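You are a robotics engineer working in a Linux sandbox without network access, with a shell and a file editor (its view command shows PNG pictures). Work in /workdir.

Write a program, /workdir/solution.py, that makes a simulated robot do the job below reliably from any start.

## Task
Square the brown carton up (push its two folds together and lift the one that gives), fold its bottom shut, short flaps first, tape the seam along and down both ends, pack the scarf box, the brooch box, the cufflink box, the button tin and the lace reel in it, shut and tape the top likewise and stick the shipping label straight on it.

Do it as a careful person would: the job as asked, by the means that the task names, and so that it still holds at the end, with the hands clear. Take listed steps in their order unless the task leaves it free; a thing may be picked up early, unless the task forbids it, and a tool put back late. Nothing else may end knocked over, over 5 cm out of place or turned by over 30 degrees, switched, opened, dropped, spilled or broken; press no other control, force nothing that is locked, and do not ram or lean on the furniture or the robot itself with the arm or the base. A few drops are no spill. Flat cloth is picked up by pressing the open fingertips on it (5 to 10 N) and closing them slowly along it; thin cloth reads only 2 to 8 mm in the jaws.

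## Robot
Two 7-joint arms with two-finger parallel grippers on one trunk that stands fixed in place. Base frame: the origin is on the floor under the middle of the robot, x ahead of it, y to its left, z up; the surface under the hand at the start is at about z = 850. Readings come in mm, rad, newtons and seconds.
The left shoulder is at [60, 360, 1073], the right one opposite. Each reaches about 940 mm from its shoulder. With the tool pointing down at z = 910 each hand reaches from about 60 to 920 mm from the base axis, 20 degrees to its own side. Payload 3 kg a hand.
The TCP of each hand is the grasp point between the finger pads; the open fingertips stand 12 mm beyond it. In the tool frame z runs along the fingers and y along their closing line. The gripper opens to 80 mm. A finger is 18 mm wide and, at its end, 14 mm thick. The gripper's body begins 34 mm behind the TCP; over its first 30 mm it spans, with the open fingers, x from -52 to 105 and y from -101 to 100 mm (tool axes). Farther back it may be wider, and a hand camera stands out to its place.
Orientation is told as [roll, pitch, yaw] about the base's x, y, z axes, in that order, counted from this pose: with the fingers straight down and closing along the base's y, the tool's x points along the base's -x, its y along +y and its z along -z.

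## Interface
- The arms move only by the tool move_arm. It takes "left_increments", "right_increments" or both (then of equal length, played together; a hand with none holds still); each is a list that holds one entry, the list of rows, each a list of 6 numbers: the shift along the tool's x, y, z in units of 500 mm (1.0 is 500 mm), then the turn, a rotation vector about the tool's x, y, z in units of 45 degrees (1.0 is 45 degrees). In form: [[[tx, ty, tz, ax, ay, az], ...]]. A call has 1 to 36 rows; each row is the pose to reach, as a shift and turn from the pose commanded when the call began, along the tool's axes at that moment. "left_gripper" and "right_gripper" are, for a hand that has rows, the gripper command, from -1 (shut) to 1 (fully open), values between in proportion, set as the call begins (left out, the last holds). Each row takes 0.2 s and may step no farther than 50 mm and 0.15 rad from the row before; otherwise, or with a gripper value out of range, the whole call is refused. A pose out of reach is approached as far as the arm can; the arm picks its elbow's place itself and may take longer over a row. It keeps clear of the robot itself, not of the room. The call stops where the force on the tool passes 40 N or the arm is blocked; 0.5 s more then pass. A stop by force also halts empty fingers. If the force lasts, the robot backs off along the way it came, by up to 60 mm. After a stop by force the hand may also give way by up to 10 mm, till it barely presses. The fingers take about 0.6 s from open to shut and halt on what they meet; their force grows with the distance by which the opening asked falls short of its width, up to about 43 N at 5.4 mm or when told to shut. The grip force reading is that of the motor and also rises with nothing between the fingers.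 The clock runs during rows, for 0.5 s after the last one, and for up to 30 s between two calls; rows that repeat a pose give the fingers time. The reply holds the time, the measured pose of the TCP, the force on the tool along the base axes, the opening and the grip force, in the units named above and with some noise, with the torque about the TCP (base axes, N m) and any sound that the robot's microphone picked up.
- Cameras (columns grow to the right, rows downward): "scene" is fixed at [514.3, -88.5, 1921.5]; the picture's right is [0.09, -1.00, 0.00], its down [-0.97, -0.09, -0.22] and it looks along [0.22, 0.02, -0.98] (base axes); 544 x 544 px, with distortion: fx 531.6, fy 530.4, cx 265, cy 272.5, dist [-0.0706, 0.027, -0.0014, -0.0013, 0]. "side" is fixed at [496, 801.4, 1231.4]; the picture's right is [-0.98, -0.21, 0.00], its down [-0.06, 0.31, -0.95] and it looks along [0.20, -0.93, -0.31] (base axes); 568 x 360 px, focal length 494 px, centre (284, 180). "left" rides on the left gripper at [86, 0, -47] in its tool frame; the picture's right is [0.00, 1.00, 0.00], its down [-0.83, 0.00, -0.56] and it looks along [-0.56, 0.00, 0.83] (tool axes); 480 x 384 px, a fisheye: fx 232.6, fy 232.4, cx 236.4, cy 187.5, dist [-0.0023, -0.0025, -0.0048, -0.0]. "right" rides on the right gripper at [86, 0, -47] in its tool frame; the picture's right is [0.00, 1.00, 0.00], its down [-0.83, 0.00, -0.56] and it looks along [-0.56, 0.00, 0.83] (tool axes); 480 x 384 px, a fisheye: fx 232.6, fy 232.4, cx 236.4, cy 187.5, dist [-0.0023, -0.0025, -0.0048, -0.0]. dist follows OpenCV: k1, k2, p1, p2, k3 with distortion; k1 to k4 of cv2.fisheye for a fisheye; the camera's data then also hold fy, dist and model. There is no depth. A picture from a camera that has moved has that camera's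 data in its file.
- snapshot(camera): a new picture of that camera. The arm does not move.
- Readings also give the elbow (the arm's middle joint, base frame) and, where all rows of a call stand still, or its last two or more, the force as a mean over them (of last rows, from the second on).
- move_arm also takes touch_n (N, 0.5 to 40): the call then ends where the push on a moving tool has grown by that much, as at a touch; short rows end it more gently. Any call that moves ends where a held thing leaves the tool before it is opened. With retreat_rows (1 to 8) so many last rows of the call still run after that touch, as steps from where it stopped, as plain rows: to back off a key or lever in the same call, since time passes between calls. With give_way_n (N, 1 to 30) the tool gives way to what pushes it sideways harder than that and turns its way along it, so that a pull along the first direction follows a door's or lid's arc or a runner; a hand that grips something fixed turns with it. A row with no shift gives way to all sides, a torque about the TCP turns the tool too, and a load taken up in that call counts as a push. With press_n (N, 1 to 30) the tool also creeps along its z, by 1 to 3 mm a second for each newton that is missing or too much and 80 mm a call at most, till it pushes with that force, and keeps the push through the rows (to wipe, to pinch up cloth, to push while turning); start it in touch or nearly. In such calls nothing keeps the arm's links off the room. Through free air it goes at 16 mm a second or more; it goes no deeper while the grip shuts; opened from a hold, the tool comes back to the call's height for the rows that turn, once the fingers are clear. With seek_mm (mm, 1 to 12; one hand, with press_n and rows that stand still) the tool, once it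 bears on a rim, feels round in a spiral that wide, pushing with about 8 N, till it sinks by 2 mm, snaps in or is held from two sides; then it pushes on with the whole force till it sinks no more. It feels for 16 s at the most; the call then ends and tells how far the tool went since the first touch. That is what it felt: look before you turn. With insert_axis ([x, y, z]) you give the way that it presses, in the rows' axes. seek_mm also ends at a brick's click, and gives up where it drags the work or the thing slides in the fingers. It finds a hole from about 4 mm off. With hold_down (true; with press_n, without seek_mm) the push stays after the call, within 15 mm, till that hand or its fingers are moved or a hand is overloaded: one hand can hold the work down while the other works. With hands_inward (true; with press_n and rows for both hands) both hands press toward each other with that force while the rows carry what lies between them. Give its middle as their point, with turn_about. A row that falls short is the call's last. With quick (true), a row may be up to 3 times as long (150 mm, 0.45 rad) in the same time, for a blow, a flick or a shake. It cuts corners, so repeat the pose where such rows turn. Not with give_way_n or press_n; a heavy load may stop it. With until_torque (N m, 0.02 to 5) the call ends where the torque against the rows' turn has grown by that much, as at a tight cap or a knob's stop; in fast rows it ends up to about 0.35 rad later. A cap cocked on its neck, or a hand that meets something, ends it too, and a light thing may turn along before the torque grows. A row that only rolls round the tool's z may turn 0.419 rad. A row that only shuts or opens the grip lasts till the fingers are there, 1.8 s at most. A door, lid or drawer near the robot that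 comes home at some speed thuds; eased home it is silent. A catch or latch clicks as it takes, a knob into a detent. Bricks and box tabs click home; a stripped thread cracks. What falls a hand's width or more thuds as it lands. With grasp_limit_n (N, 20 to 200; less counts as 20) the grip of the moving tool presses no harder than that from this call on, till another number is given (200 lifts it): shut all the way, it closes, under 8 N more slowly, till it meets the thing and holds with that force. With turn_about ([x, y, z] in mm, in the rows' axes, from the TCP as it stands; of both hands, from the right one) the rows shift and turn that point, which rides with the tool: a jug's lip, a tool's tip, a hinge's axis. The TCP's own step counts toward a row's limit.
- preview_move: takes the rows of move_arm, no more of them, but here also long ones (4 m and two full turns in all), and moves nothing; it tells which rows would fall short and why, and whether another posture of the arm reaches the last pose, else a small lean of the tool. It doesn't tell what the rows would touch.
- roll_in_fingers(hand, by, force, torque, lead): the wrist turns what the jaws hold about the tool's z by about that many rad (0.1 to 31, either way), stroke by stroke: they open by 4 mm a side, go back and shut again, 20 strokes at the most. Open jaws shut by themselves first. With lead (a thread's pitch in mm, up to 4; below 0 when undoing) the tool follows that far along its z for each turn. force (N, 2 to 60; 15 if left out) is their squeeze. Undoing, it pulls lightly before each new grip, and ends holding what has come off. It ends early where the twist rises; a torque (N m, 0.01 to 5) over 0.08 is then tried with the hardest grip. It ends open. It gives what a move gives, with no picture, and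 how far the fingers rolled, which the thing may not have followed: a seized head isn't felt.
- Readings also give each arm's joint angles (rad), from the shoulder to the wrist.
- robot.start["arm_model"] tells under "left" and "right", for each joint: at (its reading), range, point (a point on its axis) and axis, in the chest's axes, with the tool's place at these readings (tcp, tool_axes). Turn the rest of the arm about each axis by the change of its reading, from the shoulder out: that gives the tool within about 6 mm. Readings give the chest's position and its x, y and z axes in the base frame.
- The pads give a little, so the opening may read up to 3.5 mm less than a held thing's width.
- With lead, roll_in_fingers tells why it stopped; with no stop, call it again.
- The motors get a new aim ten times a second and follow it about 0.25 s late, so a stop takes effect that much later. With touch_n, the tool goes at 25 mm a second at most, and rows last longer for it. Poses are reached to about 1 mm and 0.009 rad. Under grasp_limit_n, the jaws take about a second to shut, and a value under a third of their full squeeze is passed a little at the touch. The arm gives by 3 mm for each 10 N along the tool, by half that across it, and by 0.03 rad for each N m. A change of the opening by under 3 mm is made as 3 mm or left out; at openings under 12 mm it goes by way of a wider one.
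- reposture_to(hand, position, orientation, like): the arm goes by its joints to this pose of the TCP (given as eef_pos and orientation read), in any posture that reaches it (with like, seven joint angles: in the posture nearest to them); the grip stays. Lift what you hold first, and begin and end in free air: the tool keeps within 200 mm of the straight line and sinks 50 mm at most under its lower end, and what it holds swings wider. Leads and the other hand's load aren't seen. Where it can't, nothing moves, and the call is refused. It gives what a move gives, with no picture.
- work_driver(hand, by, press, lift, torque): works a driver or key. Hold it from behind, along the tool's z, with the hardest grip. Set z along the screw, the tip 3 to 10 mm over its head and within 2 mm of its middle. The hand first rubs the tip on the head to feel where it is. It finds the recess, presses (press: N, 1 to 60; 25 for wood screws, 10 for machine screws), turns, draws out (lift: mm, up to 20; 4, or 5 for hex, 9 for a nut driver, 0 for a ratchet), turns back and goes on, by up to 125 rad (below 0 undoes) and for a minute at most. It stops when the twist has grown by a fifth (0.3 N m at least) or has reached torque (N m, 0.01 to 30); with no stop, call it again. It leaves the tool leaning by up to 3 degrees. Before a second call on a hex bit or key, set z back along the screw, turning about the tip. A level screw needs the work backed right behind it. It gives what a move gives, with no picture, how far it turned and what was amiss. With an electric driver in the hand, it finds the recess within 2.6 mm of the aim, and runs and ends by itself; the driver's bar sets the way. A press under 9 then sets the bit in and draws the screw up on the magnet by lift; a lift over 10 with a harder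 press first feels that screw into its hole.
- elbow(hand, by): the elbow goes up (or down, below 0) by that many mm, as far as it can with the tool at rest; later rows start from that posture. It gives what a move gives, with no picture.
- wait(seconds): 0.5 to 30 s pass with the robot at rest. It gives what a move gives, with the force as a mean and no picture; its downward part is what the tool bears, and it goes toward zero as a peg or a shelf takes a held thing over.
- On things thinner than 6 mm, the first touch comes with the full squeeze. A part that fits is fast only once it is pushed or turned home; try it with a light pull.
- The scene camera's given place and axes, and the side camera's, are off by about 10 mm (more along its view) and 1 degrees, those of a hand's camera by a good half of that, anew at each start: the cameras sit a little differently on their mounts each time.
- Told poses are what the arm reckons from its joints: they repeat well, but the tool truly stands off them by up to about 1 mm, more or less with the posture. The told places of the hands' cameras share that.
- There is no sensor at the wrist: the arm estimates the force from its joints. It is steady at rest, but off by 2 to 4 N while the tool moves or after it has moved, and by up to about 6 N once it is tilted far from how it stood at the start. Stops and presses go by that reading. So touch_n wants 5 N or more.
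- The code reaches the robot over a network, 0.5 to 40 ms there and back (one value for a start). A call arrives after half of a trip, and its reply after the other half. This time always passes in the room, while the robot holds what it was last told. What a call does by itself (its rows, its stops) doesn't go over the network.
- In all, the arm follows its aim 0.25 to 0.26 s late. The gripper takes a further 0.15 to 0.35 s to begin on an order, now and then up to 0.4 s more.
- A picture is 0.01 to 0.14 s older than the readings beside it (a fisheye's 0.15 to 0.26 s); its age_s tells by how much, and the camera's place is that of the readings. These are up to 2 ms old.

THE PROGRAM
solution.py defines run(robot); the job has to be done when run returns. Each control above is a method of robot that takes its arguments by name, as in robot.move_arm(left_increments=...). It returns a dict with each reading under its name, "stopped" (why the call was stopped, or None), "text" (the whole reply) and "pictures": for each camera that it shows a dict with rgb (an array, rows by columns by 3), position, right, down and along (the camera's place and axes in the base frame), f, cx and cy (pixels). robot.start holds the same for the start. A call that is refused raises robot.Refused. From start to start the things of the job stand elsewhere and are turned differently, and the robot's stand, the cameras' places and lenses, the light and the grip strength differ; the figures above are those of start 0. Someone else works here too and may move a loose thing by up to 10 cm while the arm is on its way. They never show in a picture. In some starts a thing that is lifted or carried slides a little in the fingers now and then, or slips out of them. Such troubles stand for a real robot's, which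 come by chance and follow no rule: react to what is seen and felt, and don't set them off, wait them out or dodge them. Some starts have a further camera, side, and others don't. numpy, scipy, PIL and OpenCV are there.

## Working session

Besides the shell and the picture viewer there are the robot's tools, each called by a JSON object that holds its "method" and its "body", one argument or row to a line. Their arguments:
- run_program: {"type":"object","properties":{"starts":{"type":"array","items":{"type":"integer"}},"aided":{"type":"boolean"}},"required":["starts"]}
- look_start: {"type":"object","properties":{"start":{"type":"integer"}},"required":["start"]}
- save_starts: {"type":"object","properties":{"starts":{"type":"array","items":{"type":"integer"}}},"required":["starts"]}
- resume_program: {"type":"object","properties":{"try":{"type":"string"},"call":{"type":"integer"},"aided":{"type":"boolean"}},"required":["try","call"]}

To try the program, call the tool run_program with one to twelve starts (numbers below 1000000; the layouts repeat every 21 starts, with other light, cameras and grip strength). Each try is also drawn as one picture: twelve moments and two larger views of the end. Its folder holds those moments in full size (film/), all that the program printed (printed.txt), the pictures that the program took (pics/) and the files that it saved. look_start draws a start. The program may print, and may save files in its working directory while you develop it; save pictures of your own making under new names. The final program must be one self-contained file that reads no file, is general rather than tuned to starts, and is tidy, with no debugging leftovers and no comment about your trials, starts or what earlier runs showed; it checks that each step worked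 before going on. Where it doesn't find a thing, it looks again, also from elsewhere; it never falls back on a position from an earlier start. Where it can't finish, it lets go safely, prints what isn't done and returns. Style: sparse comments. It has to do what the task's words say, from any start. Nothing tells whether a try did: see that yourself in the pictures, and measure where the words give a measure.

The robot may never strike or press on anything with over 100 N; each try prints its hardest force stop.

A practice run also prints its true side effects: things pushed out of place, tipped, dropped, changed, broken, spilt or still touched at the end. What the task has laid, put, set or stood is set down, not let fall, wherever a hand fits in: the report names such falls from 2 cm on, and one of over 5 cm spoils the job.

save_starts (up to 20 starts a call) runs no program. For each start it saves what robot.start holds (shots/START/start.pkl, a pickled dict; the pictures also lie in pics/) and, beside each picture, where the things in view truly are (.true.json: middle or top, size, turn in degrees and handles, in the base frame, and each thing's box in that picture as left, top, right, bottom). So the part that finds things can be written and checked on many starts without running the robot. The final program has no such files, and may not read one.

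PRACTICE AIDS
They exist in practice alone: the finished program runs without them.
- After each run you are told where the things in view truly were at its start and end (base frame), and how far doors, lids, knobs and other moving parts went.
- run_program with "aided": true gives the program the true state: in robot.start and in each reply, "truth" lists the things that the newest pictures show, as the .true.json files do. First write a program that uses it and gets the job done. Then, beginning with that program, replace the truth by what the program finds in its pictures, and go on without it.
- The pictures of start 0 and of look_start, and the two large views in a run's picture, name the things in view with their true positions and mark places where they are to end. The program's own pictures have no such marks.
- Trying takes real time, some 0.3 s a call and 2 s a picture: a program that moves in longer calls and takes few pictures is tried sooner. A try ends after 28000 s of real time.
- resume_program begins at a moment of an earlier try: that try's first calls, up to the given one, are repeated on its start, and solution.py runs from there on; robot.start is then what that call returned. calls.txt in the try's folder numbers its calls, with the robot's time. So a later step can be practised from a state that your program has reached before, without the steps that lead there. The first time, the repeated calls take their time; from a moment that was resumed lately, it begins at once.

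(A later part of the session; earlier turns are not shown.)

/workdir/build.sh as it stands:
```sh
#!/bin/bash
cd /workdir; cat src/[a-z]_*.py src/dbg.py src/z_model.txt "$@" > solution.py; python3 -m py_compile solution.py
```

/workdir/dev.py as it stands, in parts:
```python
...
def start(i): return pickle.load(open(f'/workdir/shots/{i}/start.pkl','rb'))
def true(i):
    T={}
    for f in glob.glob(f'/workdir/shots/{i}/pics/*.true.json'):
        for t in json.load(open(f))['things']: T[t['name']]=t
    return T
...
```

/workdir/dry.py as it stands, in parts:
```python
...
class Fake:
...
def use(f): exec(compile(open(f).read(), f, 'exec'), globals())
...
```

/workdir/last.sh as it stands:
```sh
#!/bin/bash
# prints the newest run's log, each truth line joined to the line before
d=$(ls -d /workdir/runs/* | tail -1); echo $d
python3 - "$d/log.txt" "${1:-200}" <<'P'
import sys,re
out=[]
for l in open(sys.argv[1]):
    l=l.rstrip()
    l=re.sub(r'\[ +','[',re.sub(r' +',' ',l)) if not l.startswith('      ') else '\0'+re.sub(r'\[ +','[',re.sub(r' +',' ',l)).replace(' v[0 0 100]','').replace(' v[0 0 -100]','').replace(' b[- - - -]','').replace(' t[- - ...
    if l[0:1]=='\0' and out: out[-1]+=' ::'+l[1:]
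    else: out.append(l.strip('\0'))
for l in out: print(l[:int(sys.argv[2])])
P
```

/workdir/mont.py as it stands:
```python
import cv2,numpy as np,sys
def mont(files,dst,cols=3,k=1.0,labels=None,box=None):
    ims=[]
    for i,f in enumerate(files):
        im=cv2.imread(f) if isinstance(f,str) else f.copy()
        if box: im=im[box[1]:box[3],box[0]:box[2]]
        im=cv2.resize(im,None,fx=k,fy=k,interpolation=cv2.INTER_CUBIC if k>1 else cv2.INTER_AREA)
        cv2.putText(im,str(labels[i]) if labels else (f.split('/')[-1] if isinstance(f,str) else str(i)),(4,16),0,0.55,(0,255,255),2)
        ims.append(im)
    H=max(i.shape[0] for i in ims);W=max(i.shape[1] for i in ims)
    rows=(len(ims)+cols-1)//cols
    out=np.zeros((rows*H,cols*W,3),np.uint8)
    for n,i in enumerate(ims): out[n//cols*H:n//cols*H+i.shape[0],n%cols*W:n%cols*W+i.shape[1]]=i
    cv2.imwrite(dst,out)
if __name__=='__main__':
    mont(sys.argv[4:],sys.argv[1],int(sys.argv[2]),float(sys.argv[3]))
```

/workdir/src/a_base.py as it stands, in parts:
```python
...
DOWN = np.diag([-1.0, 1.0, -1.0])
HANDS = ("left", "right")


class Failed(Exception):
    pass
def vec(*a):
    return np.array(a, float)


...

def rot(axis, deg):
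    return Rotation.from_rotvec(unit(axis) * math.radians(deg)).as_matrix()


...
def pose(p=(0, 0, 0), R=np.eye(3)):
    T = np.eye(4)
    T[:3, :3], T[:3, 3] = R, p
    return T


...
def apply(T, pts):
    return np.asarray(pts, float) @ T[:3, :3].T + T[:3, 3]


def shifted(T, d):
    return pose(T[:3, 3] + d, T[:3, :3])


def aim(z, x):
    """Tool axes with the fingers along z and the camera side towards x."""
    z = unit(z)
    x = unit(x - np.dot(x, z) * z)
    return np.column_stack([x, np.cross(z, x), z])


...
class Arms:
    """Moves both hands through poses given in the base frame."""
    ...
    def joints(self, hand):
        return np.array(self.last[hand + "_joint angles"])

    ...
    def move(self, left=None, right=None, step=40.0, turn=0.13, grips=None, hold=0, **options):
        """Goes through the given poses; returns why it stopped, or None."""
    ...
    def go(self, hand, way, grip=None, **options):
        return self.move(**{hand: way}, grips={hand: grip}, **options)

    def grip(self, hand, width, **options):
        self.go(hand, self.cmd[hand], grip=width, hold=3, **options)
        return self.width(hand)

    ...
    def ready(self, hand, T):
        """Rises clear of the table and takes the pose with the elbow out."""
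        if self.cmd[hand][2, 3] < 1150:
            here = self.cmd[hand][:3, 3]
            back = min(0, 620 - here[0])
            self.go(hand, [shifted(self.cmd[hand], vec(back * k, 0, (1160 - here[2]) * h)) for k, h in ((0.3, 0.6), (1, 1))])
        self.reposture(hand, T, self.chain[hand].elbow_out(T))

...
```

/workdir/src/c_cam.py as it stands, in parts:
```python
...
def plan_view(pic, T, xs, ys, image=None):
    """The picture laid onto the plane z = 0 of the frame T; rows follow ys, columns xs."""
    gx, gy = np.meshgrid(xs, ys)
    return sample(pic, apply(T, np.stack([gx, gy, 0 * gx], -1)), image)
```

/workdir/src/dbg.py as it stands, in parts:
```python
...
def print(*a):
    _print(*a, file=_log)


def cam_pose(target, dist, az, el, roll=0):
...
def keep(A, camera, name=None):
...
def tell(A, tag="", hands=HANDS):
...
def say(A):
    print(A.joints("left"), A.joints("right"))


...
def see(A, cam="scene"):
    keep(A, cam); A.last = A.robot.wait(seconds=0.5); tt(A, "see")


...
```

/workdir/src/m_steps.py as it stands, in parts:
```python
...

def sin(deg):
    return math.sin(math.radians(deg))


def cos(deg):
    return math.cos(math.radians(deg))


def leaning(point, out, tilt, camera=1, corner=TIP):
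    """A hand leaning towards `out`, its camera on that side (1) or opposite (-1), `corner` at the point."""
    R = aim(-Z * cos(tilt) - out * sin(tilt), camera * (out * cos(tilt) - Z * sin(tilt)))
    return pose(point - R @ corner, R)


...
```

View /workdir/v/a.png

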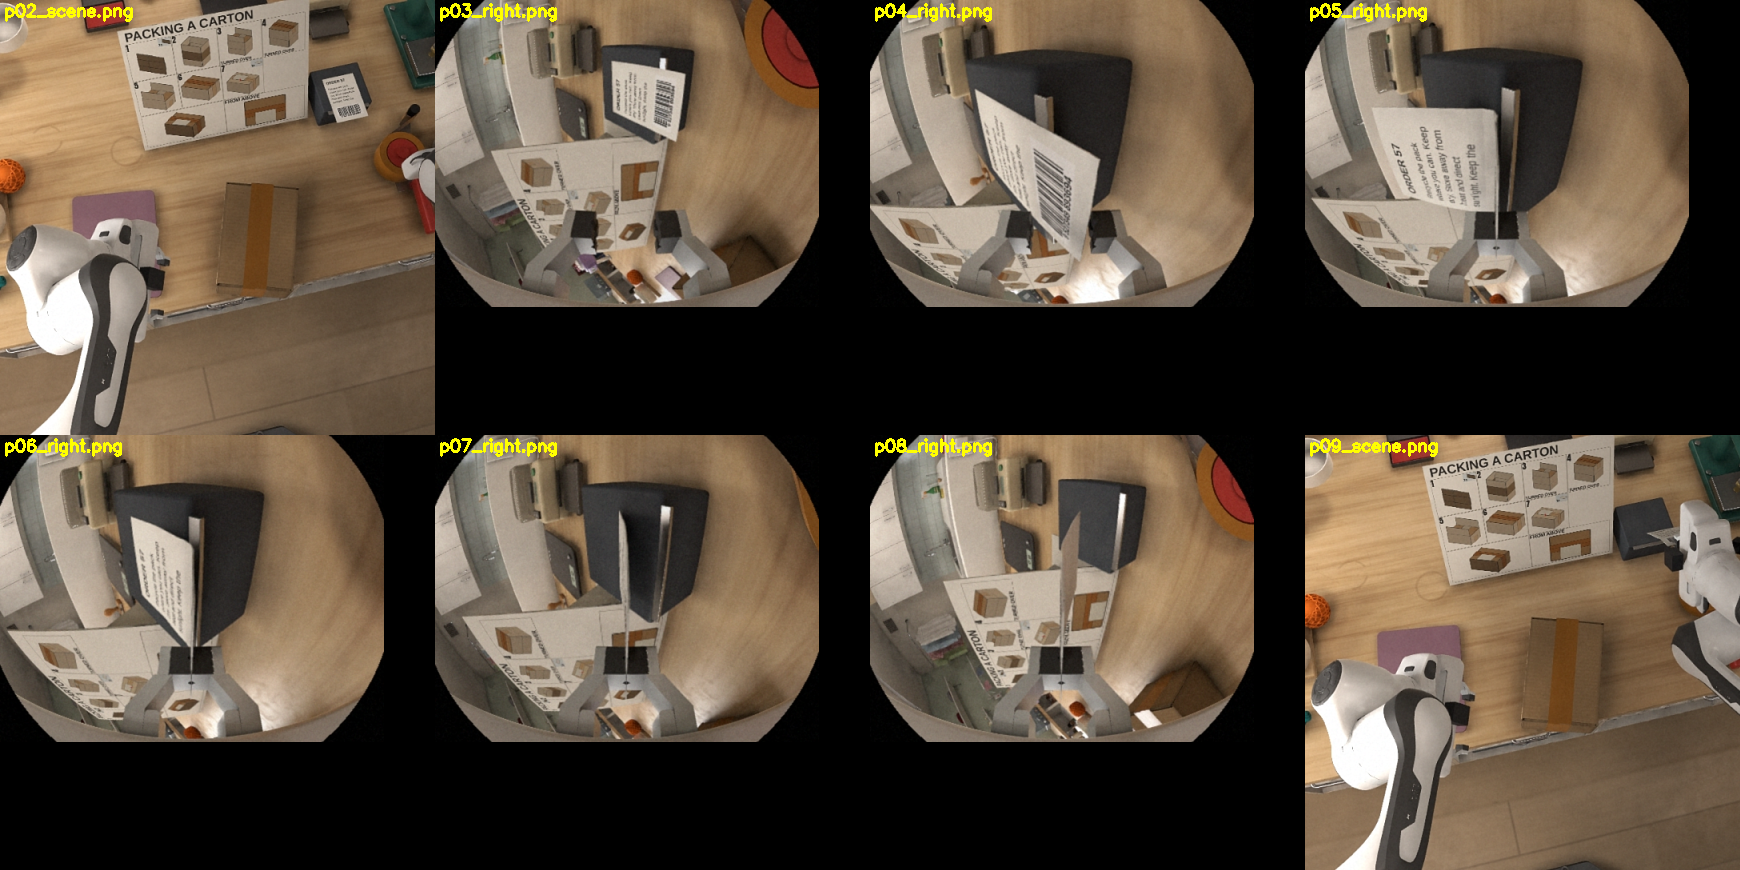

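```bash
cd /workdir; tail -18 runs/060_start2/calls.txt | tr '\n' ';'; cat walls.py exp/e21.py | cut -c1-200
cat > exp/e30.py <<'EOF'


def lab(A, tag):
    tell(A, tag, ["right"])
    print("   ", [[t[k] for k in ("centre", "yaw", "tilt", "foot_top_z")] for t in A.last.get("truth") or [] if "shipping" in t["name"]])


def main(A):
    B = pose(vec(701, -37.8, 850), rot(Z, -18.3))
    L = B @ pose(vec(-5, -30, 106.5))

    def hold(pitch, x, z):
        R = aim(vec(cos(pitch), 0, -sin(pitch)), -Y)
        return L @ pose(vec(-19 + x, 10, z) - R @ vec(0, 0, 32), R)

    A.go("right", [shifted(hold(30, 0, 100), vec(0, -100, 30)), hold(30, 0, 100)], step=25); keep(A, "right"); lab(A, "over"); say(A)
    A.go("right", hold(30, 0, 70), step=10); keep(A, "right"); lab(A, "70")
    A.go("right", hold(32, 0, 45), step=6); keep(A, "right"); lab(A, "45")
    A.go("right", hold(40, 0, 22), step=6); keep(A, "right"); lab(A, "22")
    A.go("right", hold(50, 0, 3), step=4); keep(A, "right"); lab(A, "3")
    A.go("right", hold(50, 0, -4), step=3); lab(A, "-4")
    A.go("right", hold(50, 0, 1), step=3)
    A.grip("right", 14); keep(A, "right"); lab(A, "open")
    A.go("right", shifted(A.cmd["right"], -30 * A.cmd["right"][:3, 2]), step=5); keep(A, "right"); lab(A, "back")
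    A.go("right", shifted(A.cmd["right"], -60 * A.cmd["right"][:3, 2]), step=10); keep(A, "right"); lab(A, "back")
EOF
./build.sh exp/e30.py
```

```text
319 684.4 s move_arm;320 686.0 s move_arm;321 687.6 s move_arm;322 687.6 s snapshot;323 688.7 s wait;324 692.4 s move_arm;325 692.4 s snapshot;326 696.3 s move_arm;327 696.3 s snapshot;328 698.0 s move_arm;329 698.1 s snapshot;330 699.6 s move_arm;331 699.6 s snapshot;332 701.3 s move_arm;333 701.3 s snapshot;334 703.2 s move_arm;335 703.2 s snapshot;336 703.3 s snapshot;exec(open('dev.py').read())
R=sorted(glob.glob('runs/*/'))[-1]
x,y,yaw,top=map(float,sys.argv[1:5]); n=int(sys.argv[5]) if len(sys.argv)>5 else 1
B=pose(vec(x,y,850),rot(Z,yaw))
p1=pk(R+f'p{n:02d}_left.pkl'); p2=pk(R+f'p{n+1:02d}_left.pkl')
a=gridded(p1,B@pose(vec(-113.5,0,top),np.column_stack([-Y,Z,-X])),(-90,90),(-110,30),k=2,step=20)
b=gridded(p1,B@pose(vec(0,0,top)),(-130,130),(-70,70),k=2,step=20)
c=gridded(p2,B@pose(vec(113.5,0,top),np.column_stack([Y,Z,X])),(-90,90),(-110,30),k=2,step=20)
c=cv2.convertScaleAbs(c,alpha=1.5)
cv2.imwrite('v/a.png',np.hstack([a,b,c]))


def main(A):
    B, top = pose(vec(702, -38.9, 850), rot(Z, -16.7)), RIM_DOWN + CARD
    tape_seam(A, B, top)
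    P = lambda x, y, z, yaw: pose(vec(x, y, z), rot(Z, yaw) @ DOWN)
    A.go("left", cam_pose(apply(B, vec(-90, 0, top)), 200, -30, 40)); keep(A, "left")
    A.go("left", [P(600, 120, 1200, -60), P(720, 40, 1150, -130), pose(vec(850, -5, 1075), aim(vec(.55, -.25, -.8), vec(1, -0.1, 0)))]); keep(A, "left"); say(A)
    A.go("left", [P(720, 40, 1150, -130), P(660, 120, 1200, -60)]); see(A)
```

{"method": "resume_program", "body": {
  "try": "060_start2",
  "call": 336,
  "aided": true
}}

```text
start 2: the program ran to its end; ended at 719 s after 18 calls; force stops 0; side effects: none; picture: runs/061_start2/film.png
truly, at the start (base frame, mm): brown carton middle [715.0, -15.0, 852.0], turned -95.0 degrees; scarf box middle [686.0, 278.0, 872.0], turned 83.0 degrees; brown carton inside top [671.0, -11.0, 928.0], turned -95.0 degrees; brooch box middle [765.0, 220.0, 871.0], turned 83.0 degrees; cufflink box middle [776.0, 315.0, 873.0], turned 83.0 degrees; button tin middle [847.0, 210.0, 873.0], turned 83.0 degrees; lace reel middle [859.0, 305.0, 873.0], turned 83.0 degrees; shipping label middle [984.0, -318.0, 925.0], turned -89.0 degrees; brown carton back bottom flap middle [615.0, -157.0, 861.0], turned to 0.0 degrees (shut 90.0, open 0.0); brown carton right bottom flap middle [616.0, -192.0, 854.0], turned to -0.0 degrees (shut 90.0, open 0.0); brown carton back wall middle [703.0, -164.0, 861.0], turned to 178.0 degrees (shut 90.0, open 0.0); brown carton right wall middle [701.0, -199.0, 854.0], turned to 2.0 degrees (shut 90.0, open 0.0); brown carton front bottom flap middle [627.0, -8.0, 852.0], turned to 0.0 degrees (shut 90.0, open 0.0); brown carton left bottom flap middle [633.0, 27.0, 858.0], turned to 0.0 degrees (shut 90.0, open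 0.0); brown carton back top flap middle [792.0, -171.0, 861.0], turned to 0.0 degrees (shut 90.0, open 0.0); brown carton left wall middle [718.0, 20.0, 858.0], turned to 2.0 degrees (shut 90.0, open 0.0)
truly, at the end (base frame, mm): brown carton middle [678.0, -112.0, 902.0], turned 162.0 degrees; shipping label middle [689.0, -66.0, 955.0], turned -109.0 degrees; brown carton right top flap middle [631.0, -15.0, 949.0], turned to 89.9 degrees (shut 90.0, open 0.0); brown carton front top flap middle [690.0, -76.0, 953.0], turned to 90.2 degrees (shut 90.0, open 0.0); brown carton right wall middle [595.0, -3.0, 903.0], turned to 89.2 degrees (shut 90.0, open 0.0); brown carton back top flap middle [712.0, -2.0, 953.0], turned to 90.3 degrees (shut 90.0, open 0.0); brown carton right bottom flap middle [631.0, -15.0, 856.0], turned to 89.7 degrees (shut 90.0, open 0.0); brown carton back wall middle [724.0, 35.0, 903.0], turned to 90.8 degrees (shut 90.0, open 0.0); brown carton left top flap middle [771.0, -62.0, 949.0], turned to 89.9 degrees (shut 90.0, open 0.0); brown carton back bottom flap middle [712.0, -2.0, 852.0], turned to 89.9 degrees (shut 90.0, open 0.0); brown carton left wall middle [807.0, -74.0, 903.0], turned to 89.2 degrees (shut 90.0, open 0.0); order board middle [770.0, 267.0, 854.0], turned 83.0 degrees; work table second drawer middle [775.0, 45.0, 704.0], slid to 0.0 (shut 0.0, open 296.0)
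truly, parts that move: brown carton back bottom flap turns from 90 (shut) to 0 (open) degrees: 0 at the start, 0 to 89.9 on the way, 89.9 at the end; brown carton right bottom flap turns from 90 (shut) to 0 (open) degrees: -0 at the start, -0 to 89.7 on the way, 89.7 at the end; brown carton back wall turns from 90 (shut) to 0 (open) degrees: 178 at the start, 90.8 to 178 on the way, 90.8 at the end; brown carton right wall turns from 90 (shut) to 0 (open) degrees: 2 at the start, 2 to 89.2 on the way, 89.2 at the end; brown carton front bottom flap turns from 90 (shut) to 0 (open) degrees: 0 at the start, 0 to 89.9 on the way, 89.9 at the end; brown carton left bottom flap turns from 90 (shut) to 0 (open) degrees: 0 at the start, 0 to 0 on the way, 0 at the end; brown carton back top flap turns from 90 (shut) to 0 (open) degrees: 0 at the start, 0 to 90.3 on the way, 90.3 at the end; brown carton left wall turns from 90 (shut) to 0 (open) degrees: 2 at the start, 2 to 89.2 on the way, 89.2 at the end
```

```bash
cd /workdir && ./last.sh 230 | cut -c1-230; d=$(ls -d runs/*/ | tail -1); python mont.py v/a.png 4 0.75 $d/p0[1-9]*.png
```

```text
/workdir/runs/061_start2
[over] t=706.2 | r [646 -41 1072] e1.0/0.00 F[-0.2 0.8 -0.3] w0.4
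 [[[681.0, -63.0, 1037.0], -108.0, 44, [1000.0, 1074.0]]]
[-0.3 0.2 0.5 1.8 0.6 1.3 -1.9] [1.9 0.8 -1.4 2.1 -0.4 0.3 -0.1]
[70] t=707.3 | r [646 -41 1042] e1.0/0.00 F[-0.4 0.1 1.2] w0.4
 [[[681.0, -63.0, 1007.0], -108.0, 44, [970.0, 1043.0]]]
[45] t=708.9 | r [646 -41 1018] e0.3/0.00 F[-0.6 1.1 0.8] w0.4
 [[[685.0, -65.0, 987.0], -108.0, 37, [955.0, 1020.0]]]
[22] t=710.2 | r [649 -41 998] e1.2/0.01 F[-0.6 0.4 -0.3] w0.4
 [[[691.0, -67.0, 978.0], -109.0, 23, [955.0, 1000.0]]]
[3] t=711.5 | r [653 -43 983] e1.5/0.00 F[0.1 -1.3 0.4] w0.4
 [[[696.0, -68.0, 970.0], -108.0, 2, [955.0, 986.0]]]
[-4] t=712.7 | r [653 -43 981] e4.2/0.01 F[-3.8 -2.1 10.9] w0.4
 [[[696.0, -68.0, 969.0], -108.0, 0, [955.0, 984.0]]]
[open] t=715.5 | r [653 -43 981] e1.2/0.00 F[-1. -0.6 0.5] w14.4
 [[[693.0, -67.0, 967.0], -109.0, 0, [955.0, 980.0]]]
[back] t=717.2 | r [634 -36 1004] e1.2/0.00 F[0. -0.1 -1.3] w14.4
 [[[689.0, -66.0, 955.0], -109.0, 0, [955.0, 955.0]]]
[back] t=718.9 | r [598 -24 1050] e1.1/0.01 F[0. -0.1 -1. ] w14.4
 [[[689.0, -66.0, 955.0], -109.0, 0, [955.0, 955.0]]]
```

View /workdir/v/a.png

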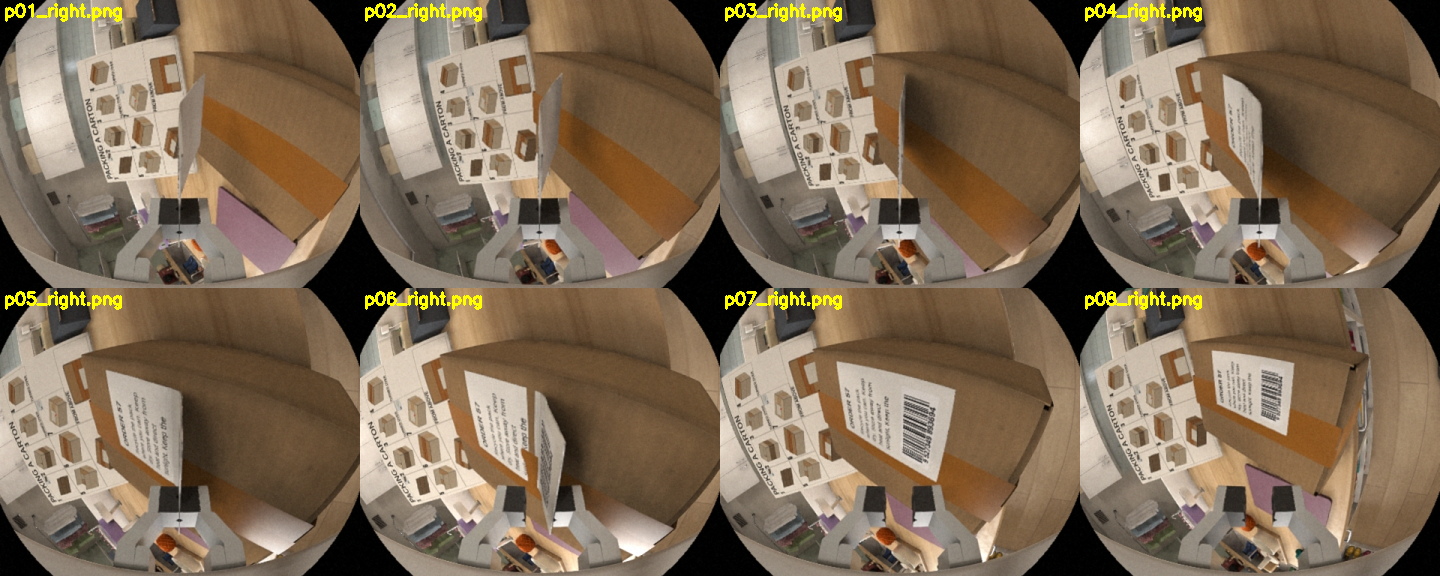

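```bash
cd /workdir; cat > exp/e31.py <<'EOF'


def main(A):
    B, top = pose(vec(701, -37.8, 850), rot(Z, -18.3)), 106.5
    L = B @ pose(vec(-5, -30, 105))
    dab = lambda x, z: L @ pose(vec(x, 0, z + 12), DOWN)
    A.go("right", dab(-45, 60), grip=30)
    for x in (-45, 0, 45):
        A.go("right", [dab(x, 8), dab(x, -4)], step=6, hold=1); tell(A, x, ["right"])
        A.go("right", dab(x, 8))
    A.go("right", shifted(A.cmd["right"], vec(-100, -250, 150)))
    P = lambda x, y, z, yaw: pose(vec(x, y, z), rot(Z, yaw) @ DOWN)
    A.ready("left", P(520, 120, 1150, -20))
    A.go("left", cam_pose(apply(B, vec(-110, 0, top - 30)), 170, -25, 35)); keep(A, "left")
    A.go("left", [P(600, 120, 1150, -60), P(720, 40, 1100, -130), pose(vec(850, -20, 1020), aim(vec(.55, -.25, -.8), vec(1, -0.1, 0)))]); keep(A, "left"); say(A)
    A.go("left", [P(720, 40, 1150, -130), P(660, 120, 1200, -60)]); see(A)
EOF
./build.sh exp/e31.py; tail -1 runs/061_start2/calls.txt
```

```text
354 719.0 s snapshot
```

{"method": "resume_program", "body": {
  "try": "061_start2",
  "call": 354,
  "aided": true
}}

```text
start 2: the program ran to its end; ended at 753 s after 17 calls; force stops 0; side effects: none; picture: runs/062_start2/film.png
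truly, at the start (base frame, mm): brown carton middle [715.0, -15.0, 852.0], turned -95.0 degrees; scarf box middle [686.0, 278.0, 872.0], turned 83.0 degrees; brown carton inside top [671.0, -11.0, 928.0], turned -95.0 degrees; brooch box middle [765.0, 220.0, 871.0], turned 83.0 degrees; cufflink box middle [776.0, 315.0, 873.0], turned 83.0 degrees; button tin middle [847.0, 210.0, 873.0], turned 83.0 degrees; lace reel middle [859.0, 305.0, 873.0], turned 83.0 degrees; shipping label middle [984.0, -318.0, 925.0], turned -89.0 degrees; brown carton back bottom flap middle [615.0, -157.0, 861.0], turned to 0.0 degrees (shut 90.0, open 0.0); brown carton right bottom flap middle [616.0, -192.0, 854.0], turned to -0.0 degrees (shut 90.0, open 0.0); brown carton back wall middle [703.0, -164.0, 861.0], turned to 178.0 degrees (shut 90.0, open 0.0); brown carton right wall middle [701.0, -199.0, 854.0], turned to 2.0 degrees (shut 90.0, open 0.0); brown carton front bottom flap middle [627.0, -8.0, 852.0], turned to 0.0 degrees (shut 90.0, open 0.0); brown carton left bottom flap middle [633.0, 27.0, 858.0], turned to 0.0 degrees (shut 90.0, open 0.0); brown carton back top flap middle [792.0, -171.0, 861.0], turned to 0.0 degrees (shut 90.0, open 0.0); brown carton left wall middle [718.0, 20.0, 858.0], turned to 2.0 degrees (shut 90.0, open 0.0)
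truly, at the end (base frame, mm): brown carton middle [677.0, -112.0, 902.0], turned 162.0 degrees; shipping label middle [689.0, -66.0, 955.0], turned -109.0 degrees; brown carton back top flap middle [712.0, -2.0, 953.0], turned to 90.2 degrees (shut 90.0, open 0.0); brown carton right top flap middle [631.0, -15.0, 949.0], turned to 89.9 degrees (shut 90.0, open 0.0); brown carton front top flap middle [689.0, -76.0, 953.0], turned to 90.2 degrees (shut 90.0, open 0.0); brown carton back wall middle [724.0, 35.0, 903.0], turned to 90.8 degrees (shut 90.0, open 0.0); red tape gun middle [791.0, -424.0, 879.0], turned -3.0 degrees; brown carton right wall middle [595.0, -3.0, 903.0], turned to 89.2 degrees (shut 90.0, open 0.0); brown carton left top flap middle [770.0, -62.0, 949.0], turned to 89.9 degrees (shut 90.0, open 0.0); brown carton left wall middle [807.0, -74.0, 903.0], turned to 89.2 degrees (shut 90.0, open 0.0); order board middle [770.0, 267.0, 854.0], turned 83.0 degrees; yellow t-shirt middle [753.0, -656.0, 886.0], its own corners (two of the hem, then the upper outer ends) [[674.0, -660.0, 855.0], [746.0, -652.0, 855.0], [802.0, -754.0, 855.0], [698.0, -579.0, 855.0]], the middle of its top edge [837.0, -679.0, 859.0], 20% lying open; small laundry basket middle [750.0, -665.0, 890.0], turned -90.0 degrees
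truly, parts that move: brown carton back bottom flap turns from 90 (shut) to 0 (open) degrees: 0 at the start, 0 to 89.9 on the way, 89.9 at the end; brown carton right bottom flap turns from 90 (shut) to 0 (open) degrees: -0 at the start, -0 to -0 on the way, -0 at the end; brown carton back wall turns from 90 (shut) to 0 (open) degrees: 178 at the start, 90.8 to 178 on the way, 90.8 at the end; brown carton right wall turns from 90 (shut) to 0 (open) degrees: 2 at the start, 2 to 89.2 on the way, 89.2 at the end; brown carton front bottom flap turns from 90 (shut) to 0 (open) degrees: 0 at the start, 0 to 89.9 on the way, 89.9 at the end; brown carton left bottom flap turns from 90 (shut) to 0 (open) degrees: 0 at the start, 0 to 0 on the way, 0 at the end; brown carton back top flap turns from 90 (shut) to 0 (open) degrees: 0 at the start, 0 to 90.3 on the way, 90.2 at the end; brown carton left wall turns from 90 (shut) to 0 (open) degrees: 2 at the start, 2 to 89.2 on the way, 89.2 at the end
```

```bash
cd /workdir && ./last.sh 230 | cut -c1-230; python walls.py 701 -37.8 -18.3 105
```

```text
/workdir/runs/062_start2
[-45] t=725.2 | r [644 -51 968] e4.6/0.00 F[-0.1 -1.1 8.4] w30.4
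[0] t=728.6 | r [686 -64 968] e4.5/0.00 F[-1.8 -0.4 9.9] w30.4
[45] t=732.0 | r [729 -79 967] e4.4/0.00 F[-2.7 0. 8.5] w30.6
[0.1 1. 0.6 1.1 -0.7 0.6 -2.4] [1.3 0.1 -1.3 1.9 0.1 1.2 0.3] :: see wall=89 t[L90 R90 F90 B90] at [700.7 -38.8 902.4] yaw 161.7
```

View /workdir/v/a.png

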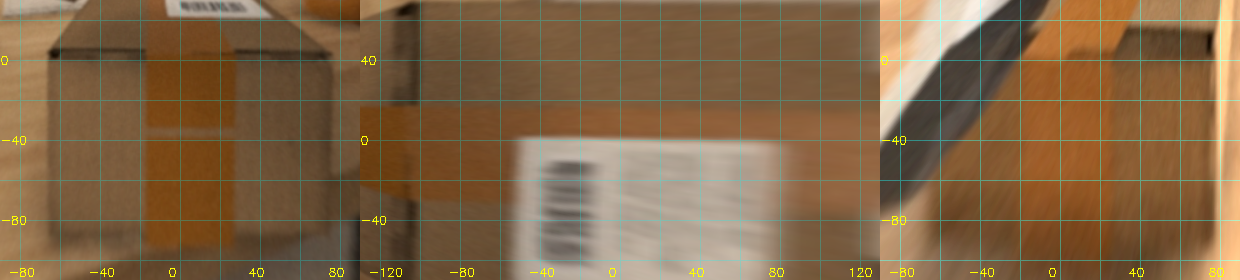

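```bash
cd /workdir; cat > t8.py <<'EOF'
exec(open('dev.py').read())
ims=[];labs=[]
for i in range(21):
    T=true(i); S=start(i); p=S['pictures']['scene']
    F=pose(vec(0,0,855),np.array([[0,1,0],[-1,0,0],[0,0,1.]]))
    im=plan_view(p,F,np.arange(-520,640,3.0),np.arange(1060,440,-3.0))[:,:,::-1].copy()
    ims.append(im);labs.append(f"{i}")
    c=T['brown carton']; print(i,c['centre'][:2],c['yaw'],np.round(S['left_eef_pos']),np.round(S['right_eef_pos']),T['scarf box']['centre'][:2] if 'scarf box' in T else '',T['scarf box']['yaw'] if 'scarf box' in T else '')
mont(ims,'v/a.png',4,1,labs)
EOF
python t8.py | cut -c1-200
```

```text
0 [748.0, -86.0] -102.0 [ 469.  257. 1178.] [ 564. -200. 1124.] [729.0, 293.0] 11.0
1 [735.0, -85.0] -106.0 [ 622.  293. 1148.] [ 647. -186. 1108.] [646.0, 304.0] 36.0
2 [715.0, -15.0] -95.0 [ 344.  669. 1104.] [ 518. -212. 1124.] [686.0, 278.0] 83.0
3 [681.0, -115.0] -95.0 [ 531.  294. 1153.] [ 533. -242. 1099.] [782.0, 151.0] -132.0
4 [692.0, -41.0] -63.0 [ 575.  237. 1179.] [ 601. -212. 1145.] [742.0, 366.0] -17.0Traceback (most recent call last):
  File "/workdir/t8.py", line 8, in <module>
    c=T['brown carton']; print(i,c['centre'][:2],c['yaw'],np.round(S['left_eef_pos']),np.round(S['right_eef_pos']),T['scarf box']['centre'][:2] if 'scarf box' in T else '',T['scarf box']['yaw'] if 'scarf box' in T else '')
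      ~^^^^^^^^^^^^^^^^
KeyError: 'brown carton'
```

View /workdir/v/a.png

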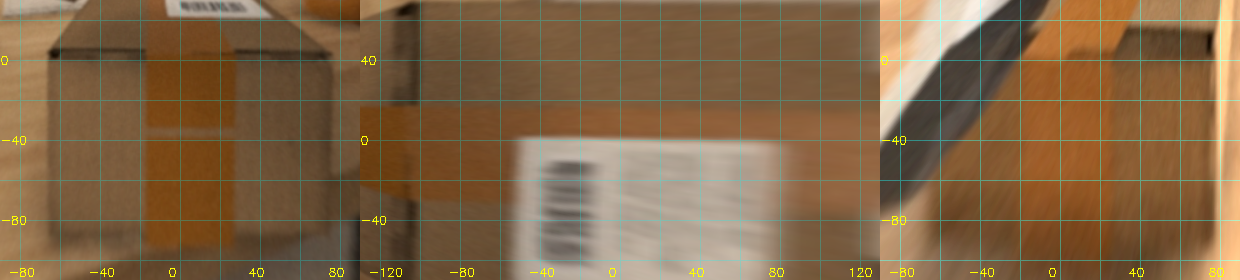

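```bash
cd /workdir && sed -i "s/^    c=T\['brown carton'\]; print.*/    print(i,np.round(S['left_eef_pos']),np.round(S['right_eef_pos']),end=' | ')/" t8.py && python t8.py | cut -c1-1300
```

```text
0 [ 469.  257. 1178.] [ 564. -200. 1124.] | 1 [ 622.  293. 1148.] [ 647. -186. 1108.] | 2 [ 344.  669. 1104.] [ 518. -212. 1124.] | 3 [ 531.  294. 1153.] [ 533. -242. 1099.] | 4 [ 575.  237. 1179.] [ 601. -212. 1145.] | 5 [ 483.  253. 1140.] [ 554. -192. 1154.] | 6 [ 510.  202. 1181.] [ 581. -265. 1150.] | 7 [ 550.  342. 1170.] [ 478.  -82. 1145.] | 8 [ 500.  346. 1127.] [ 584. -185. 1127.] | 9 [ 578.  282. 1117.] [ 636. -197. 1097.] | 10 [ 462.  270. 1192.] [ 493. -165. 1151.] | 11 [ 438.  272. 1170.] [ 581. -111. 1114.] | 12 [ 525.  300. 1142.] [ 516. -187. 1112.] | 13 [ 519.  234. 1091.] [ 539. -167. 1120.] | 14 [ 515.  324. 1184.] [ 599. -211. 1185.] | 15 [ 491.  381. 1142.] [ 621. -108. 1152.] | 16 [ 508.  341. 1148.] [ 409.  -38. 1091.] | 17 [ 577.  373. 1137.] [ 516. -178. 1127.] | 18 [ 585.  380. 1160.] [ 510. -118. 1148.] | 19 [ 461.  247. 1157.] [ 594.  -80. 1187.] | 20 [ 616.  322. 1156.] [ 529. -161. 1182.] | 
```

View /workdir/v/a.png

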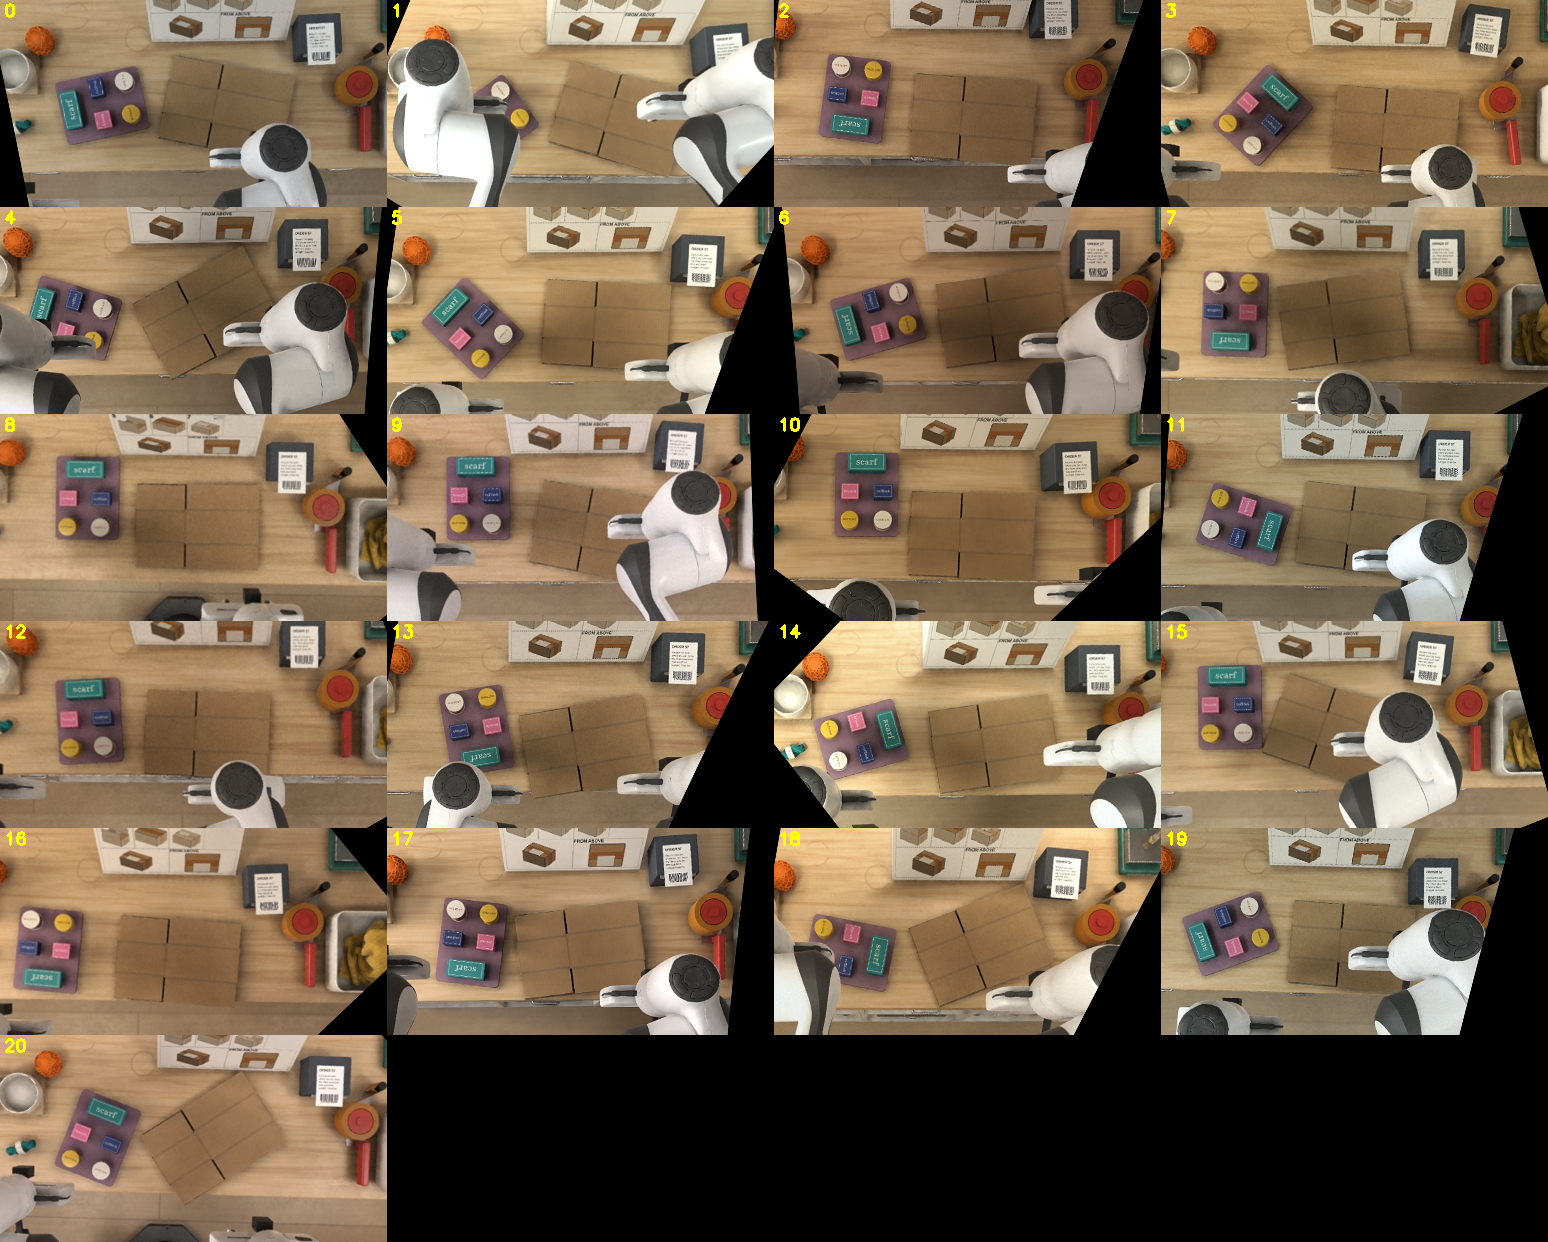

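```bash
cd /workdir && cat >> src/c_cam.py <<'EOF'


def viewing(target, distance, heading, dip):
    """The hand whose camera looks at the target from that distance."""
    level = vec(cos(heading), sin(heading), 0)
    z = level * cos(dip + 34) - Z * sin(dip + 34)
    R = aim(z, -level * sin(dip + 34) - Z * cos(dip + 34))
    return pose(target - distance * (level * cos(dip) - Z * sin(dip)) - R @ CAMERA, R)
EOF
python - <<'EOF'
s=open('/workdir/src/m_steps.py').read()
a=s.index("def sin(deg)"); b=s.index("def leaning")
trig=s[a:b]; s=s[:a]+s[b:]
open('/workdir/src/m_steps.py','w').write(s)
s=open('/workdir/src/a_base.py').read()
s=s.replace("def rot(axis",trig+"def rot(axis").replace('HANDS = ("left", "right")\n','HANDS = ("left", "right")\nCAMERA = np.array([86.0, 0.0, -47.0])\nTABLE = 850.0\n')
open('/workdir/src/a_base.py','w').write(s)
EOF
cat > exp/e32.py <<'EOF'


SURVEY = {"left": vec(720, 170, TABLE), "right": vec(730, -270, TABLE)}
VIEWS = ((380, 0, 66), (340, -50, 56), (270, -10, 50), (340, 45, 58), (300, 5, 68))


def main(A):
    for h in HANDS:
        A.ready(h, viewing(SURVEY[h], *VIEWS[0]))
    for v in VIEWS:
        A.move(*[viewing(SURVEY[h], *v) for h in HANDS], grips={"left": 80, "right": 80}, hold=2)
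        tell(A, v); say(A)
        for h in HANDS:
            keep(A, h)
EOF
cat > t9.py <<'EOF'
exec(open('dev.py').read()); exec(open('dry.py').read()); use('exp/e32.py')
print(np.abs(viewing(vec(700,0,850),300,20,60)-cam_pose(vec(700,0,850),300,20,60)).max())
def tell(A,v): print(v,A.cmd["left"][:3,3].round(),A.cmd["right"][:3,3].round(),A.joints("left").round(1),A.joints("right").round(1))
main(Arms(Fake()))
EOF
python t9.py | head -20; ./build.sh exp/e32.py
```

```text
0.14392990615874623
(380, 0, 66) [ 642.  170. 1136.] [ 652. -270. 1136.] [ 0.   0.3  0.4  1.5 -0.   1.5  0.4] [ 0.   0.2  0.2  1.6 -0.   1.5  0.2]
(340, -50, 56) [ 653.  250. 1085.] [ 663. -190. 1085.] [-0.2  0.2  0.4  1.8 -0.1  1.2 -0.6] [ 0.1  0.2  0.1  1.7 -0.   1.2  1.2]
(270, -10, 50) [ 638.  184. 1019.] [ 648. -256. 1019.] [-0.1  0.2  0.4  2.  -0.1  0.9  0.2] [ 0.   0.2  0.1  2.  -0.1  0.9  0.4]
(340, 45, 58) [ 652.  102. 1088.] [ 662. -338. 1088.] [ 0.1  0.3  0.3  1.6 -0.1  1.2  1.2] [-0.1  0.2  0.2  1.8 -0.1  1.2 -0.7]
(300, 5, 68) [ 682.  167. 1064.] [ 692. -273. 1064.] [-0.   0.5  0.4  1.4 -0.1  1.5  0.4] [ 0.   0.4  0.1  1.5 -0.   1.5  0.1]
```

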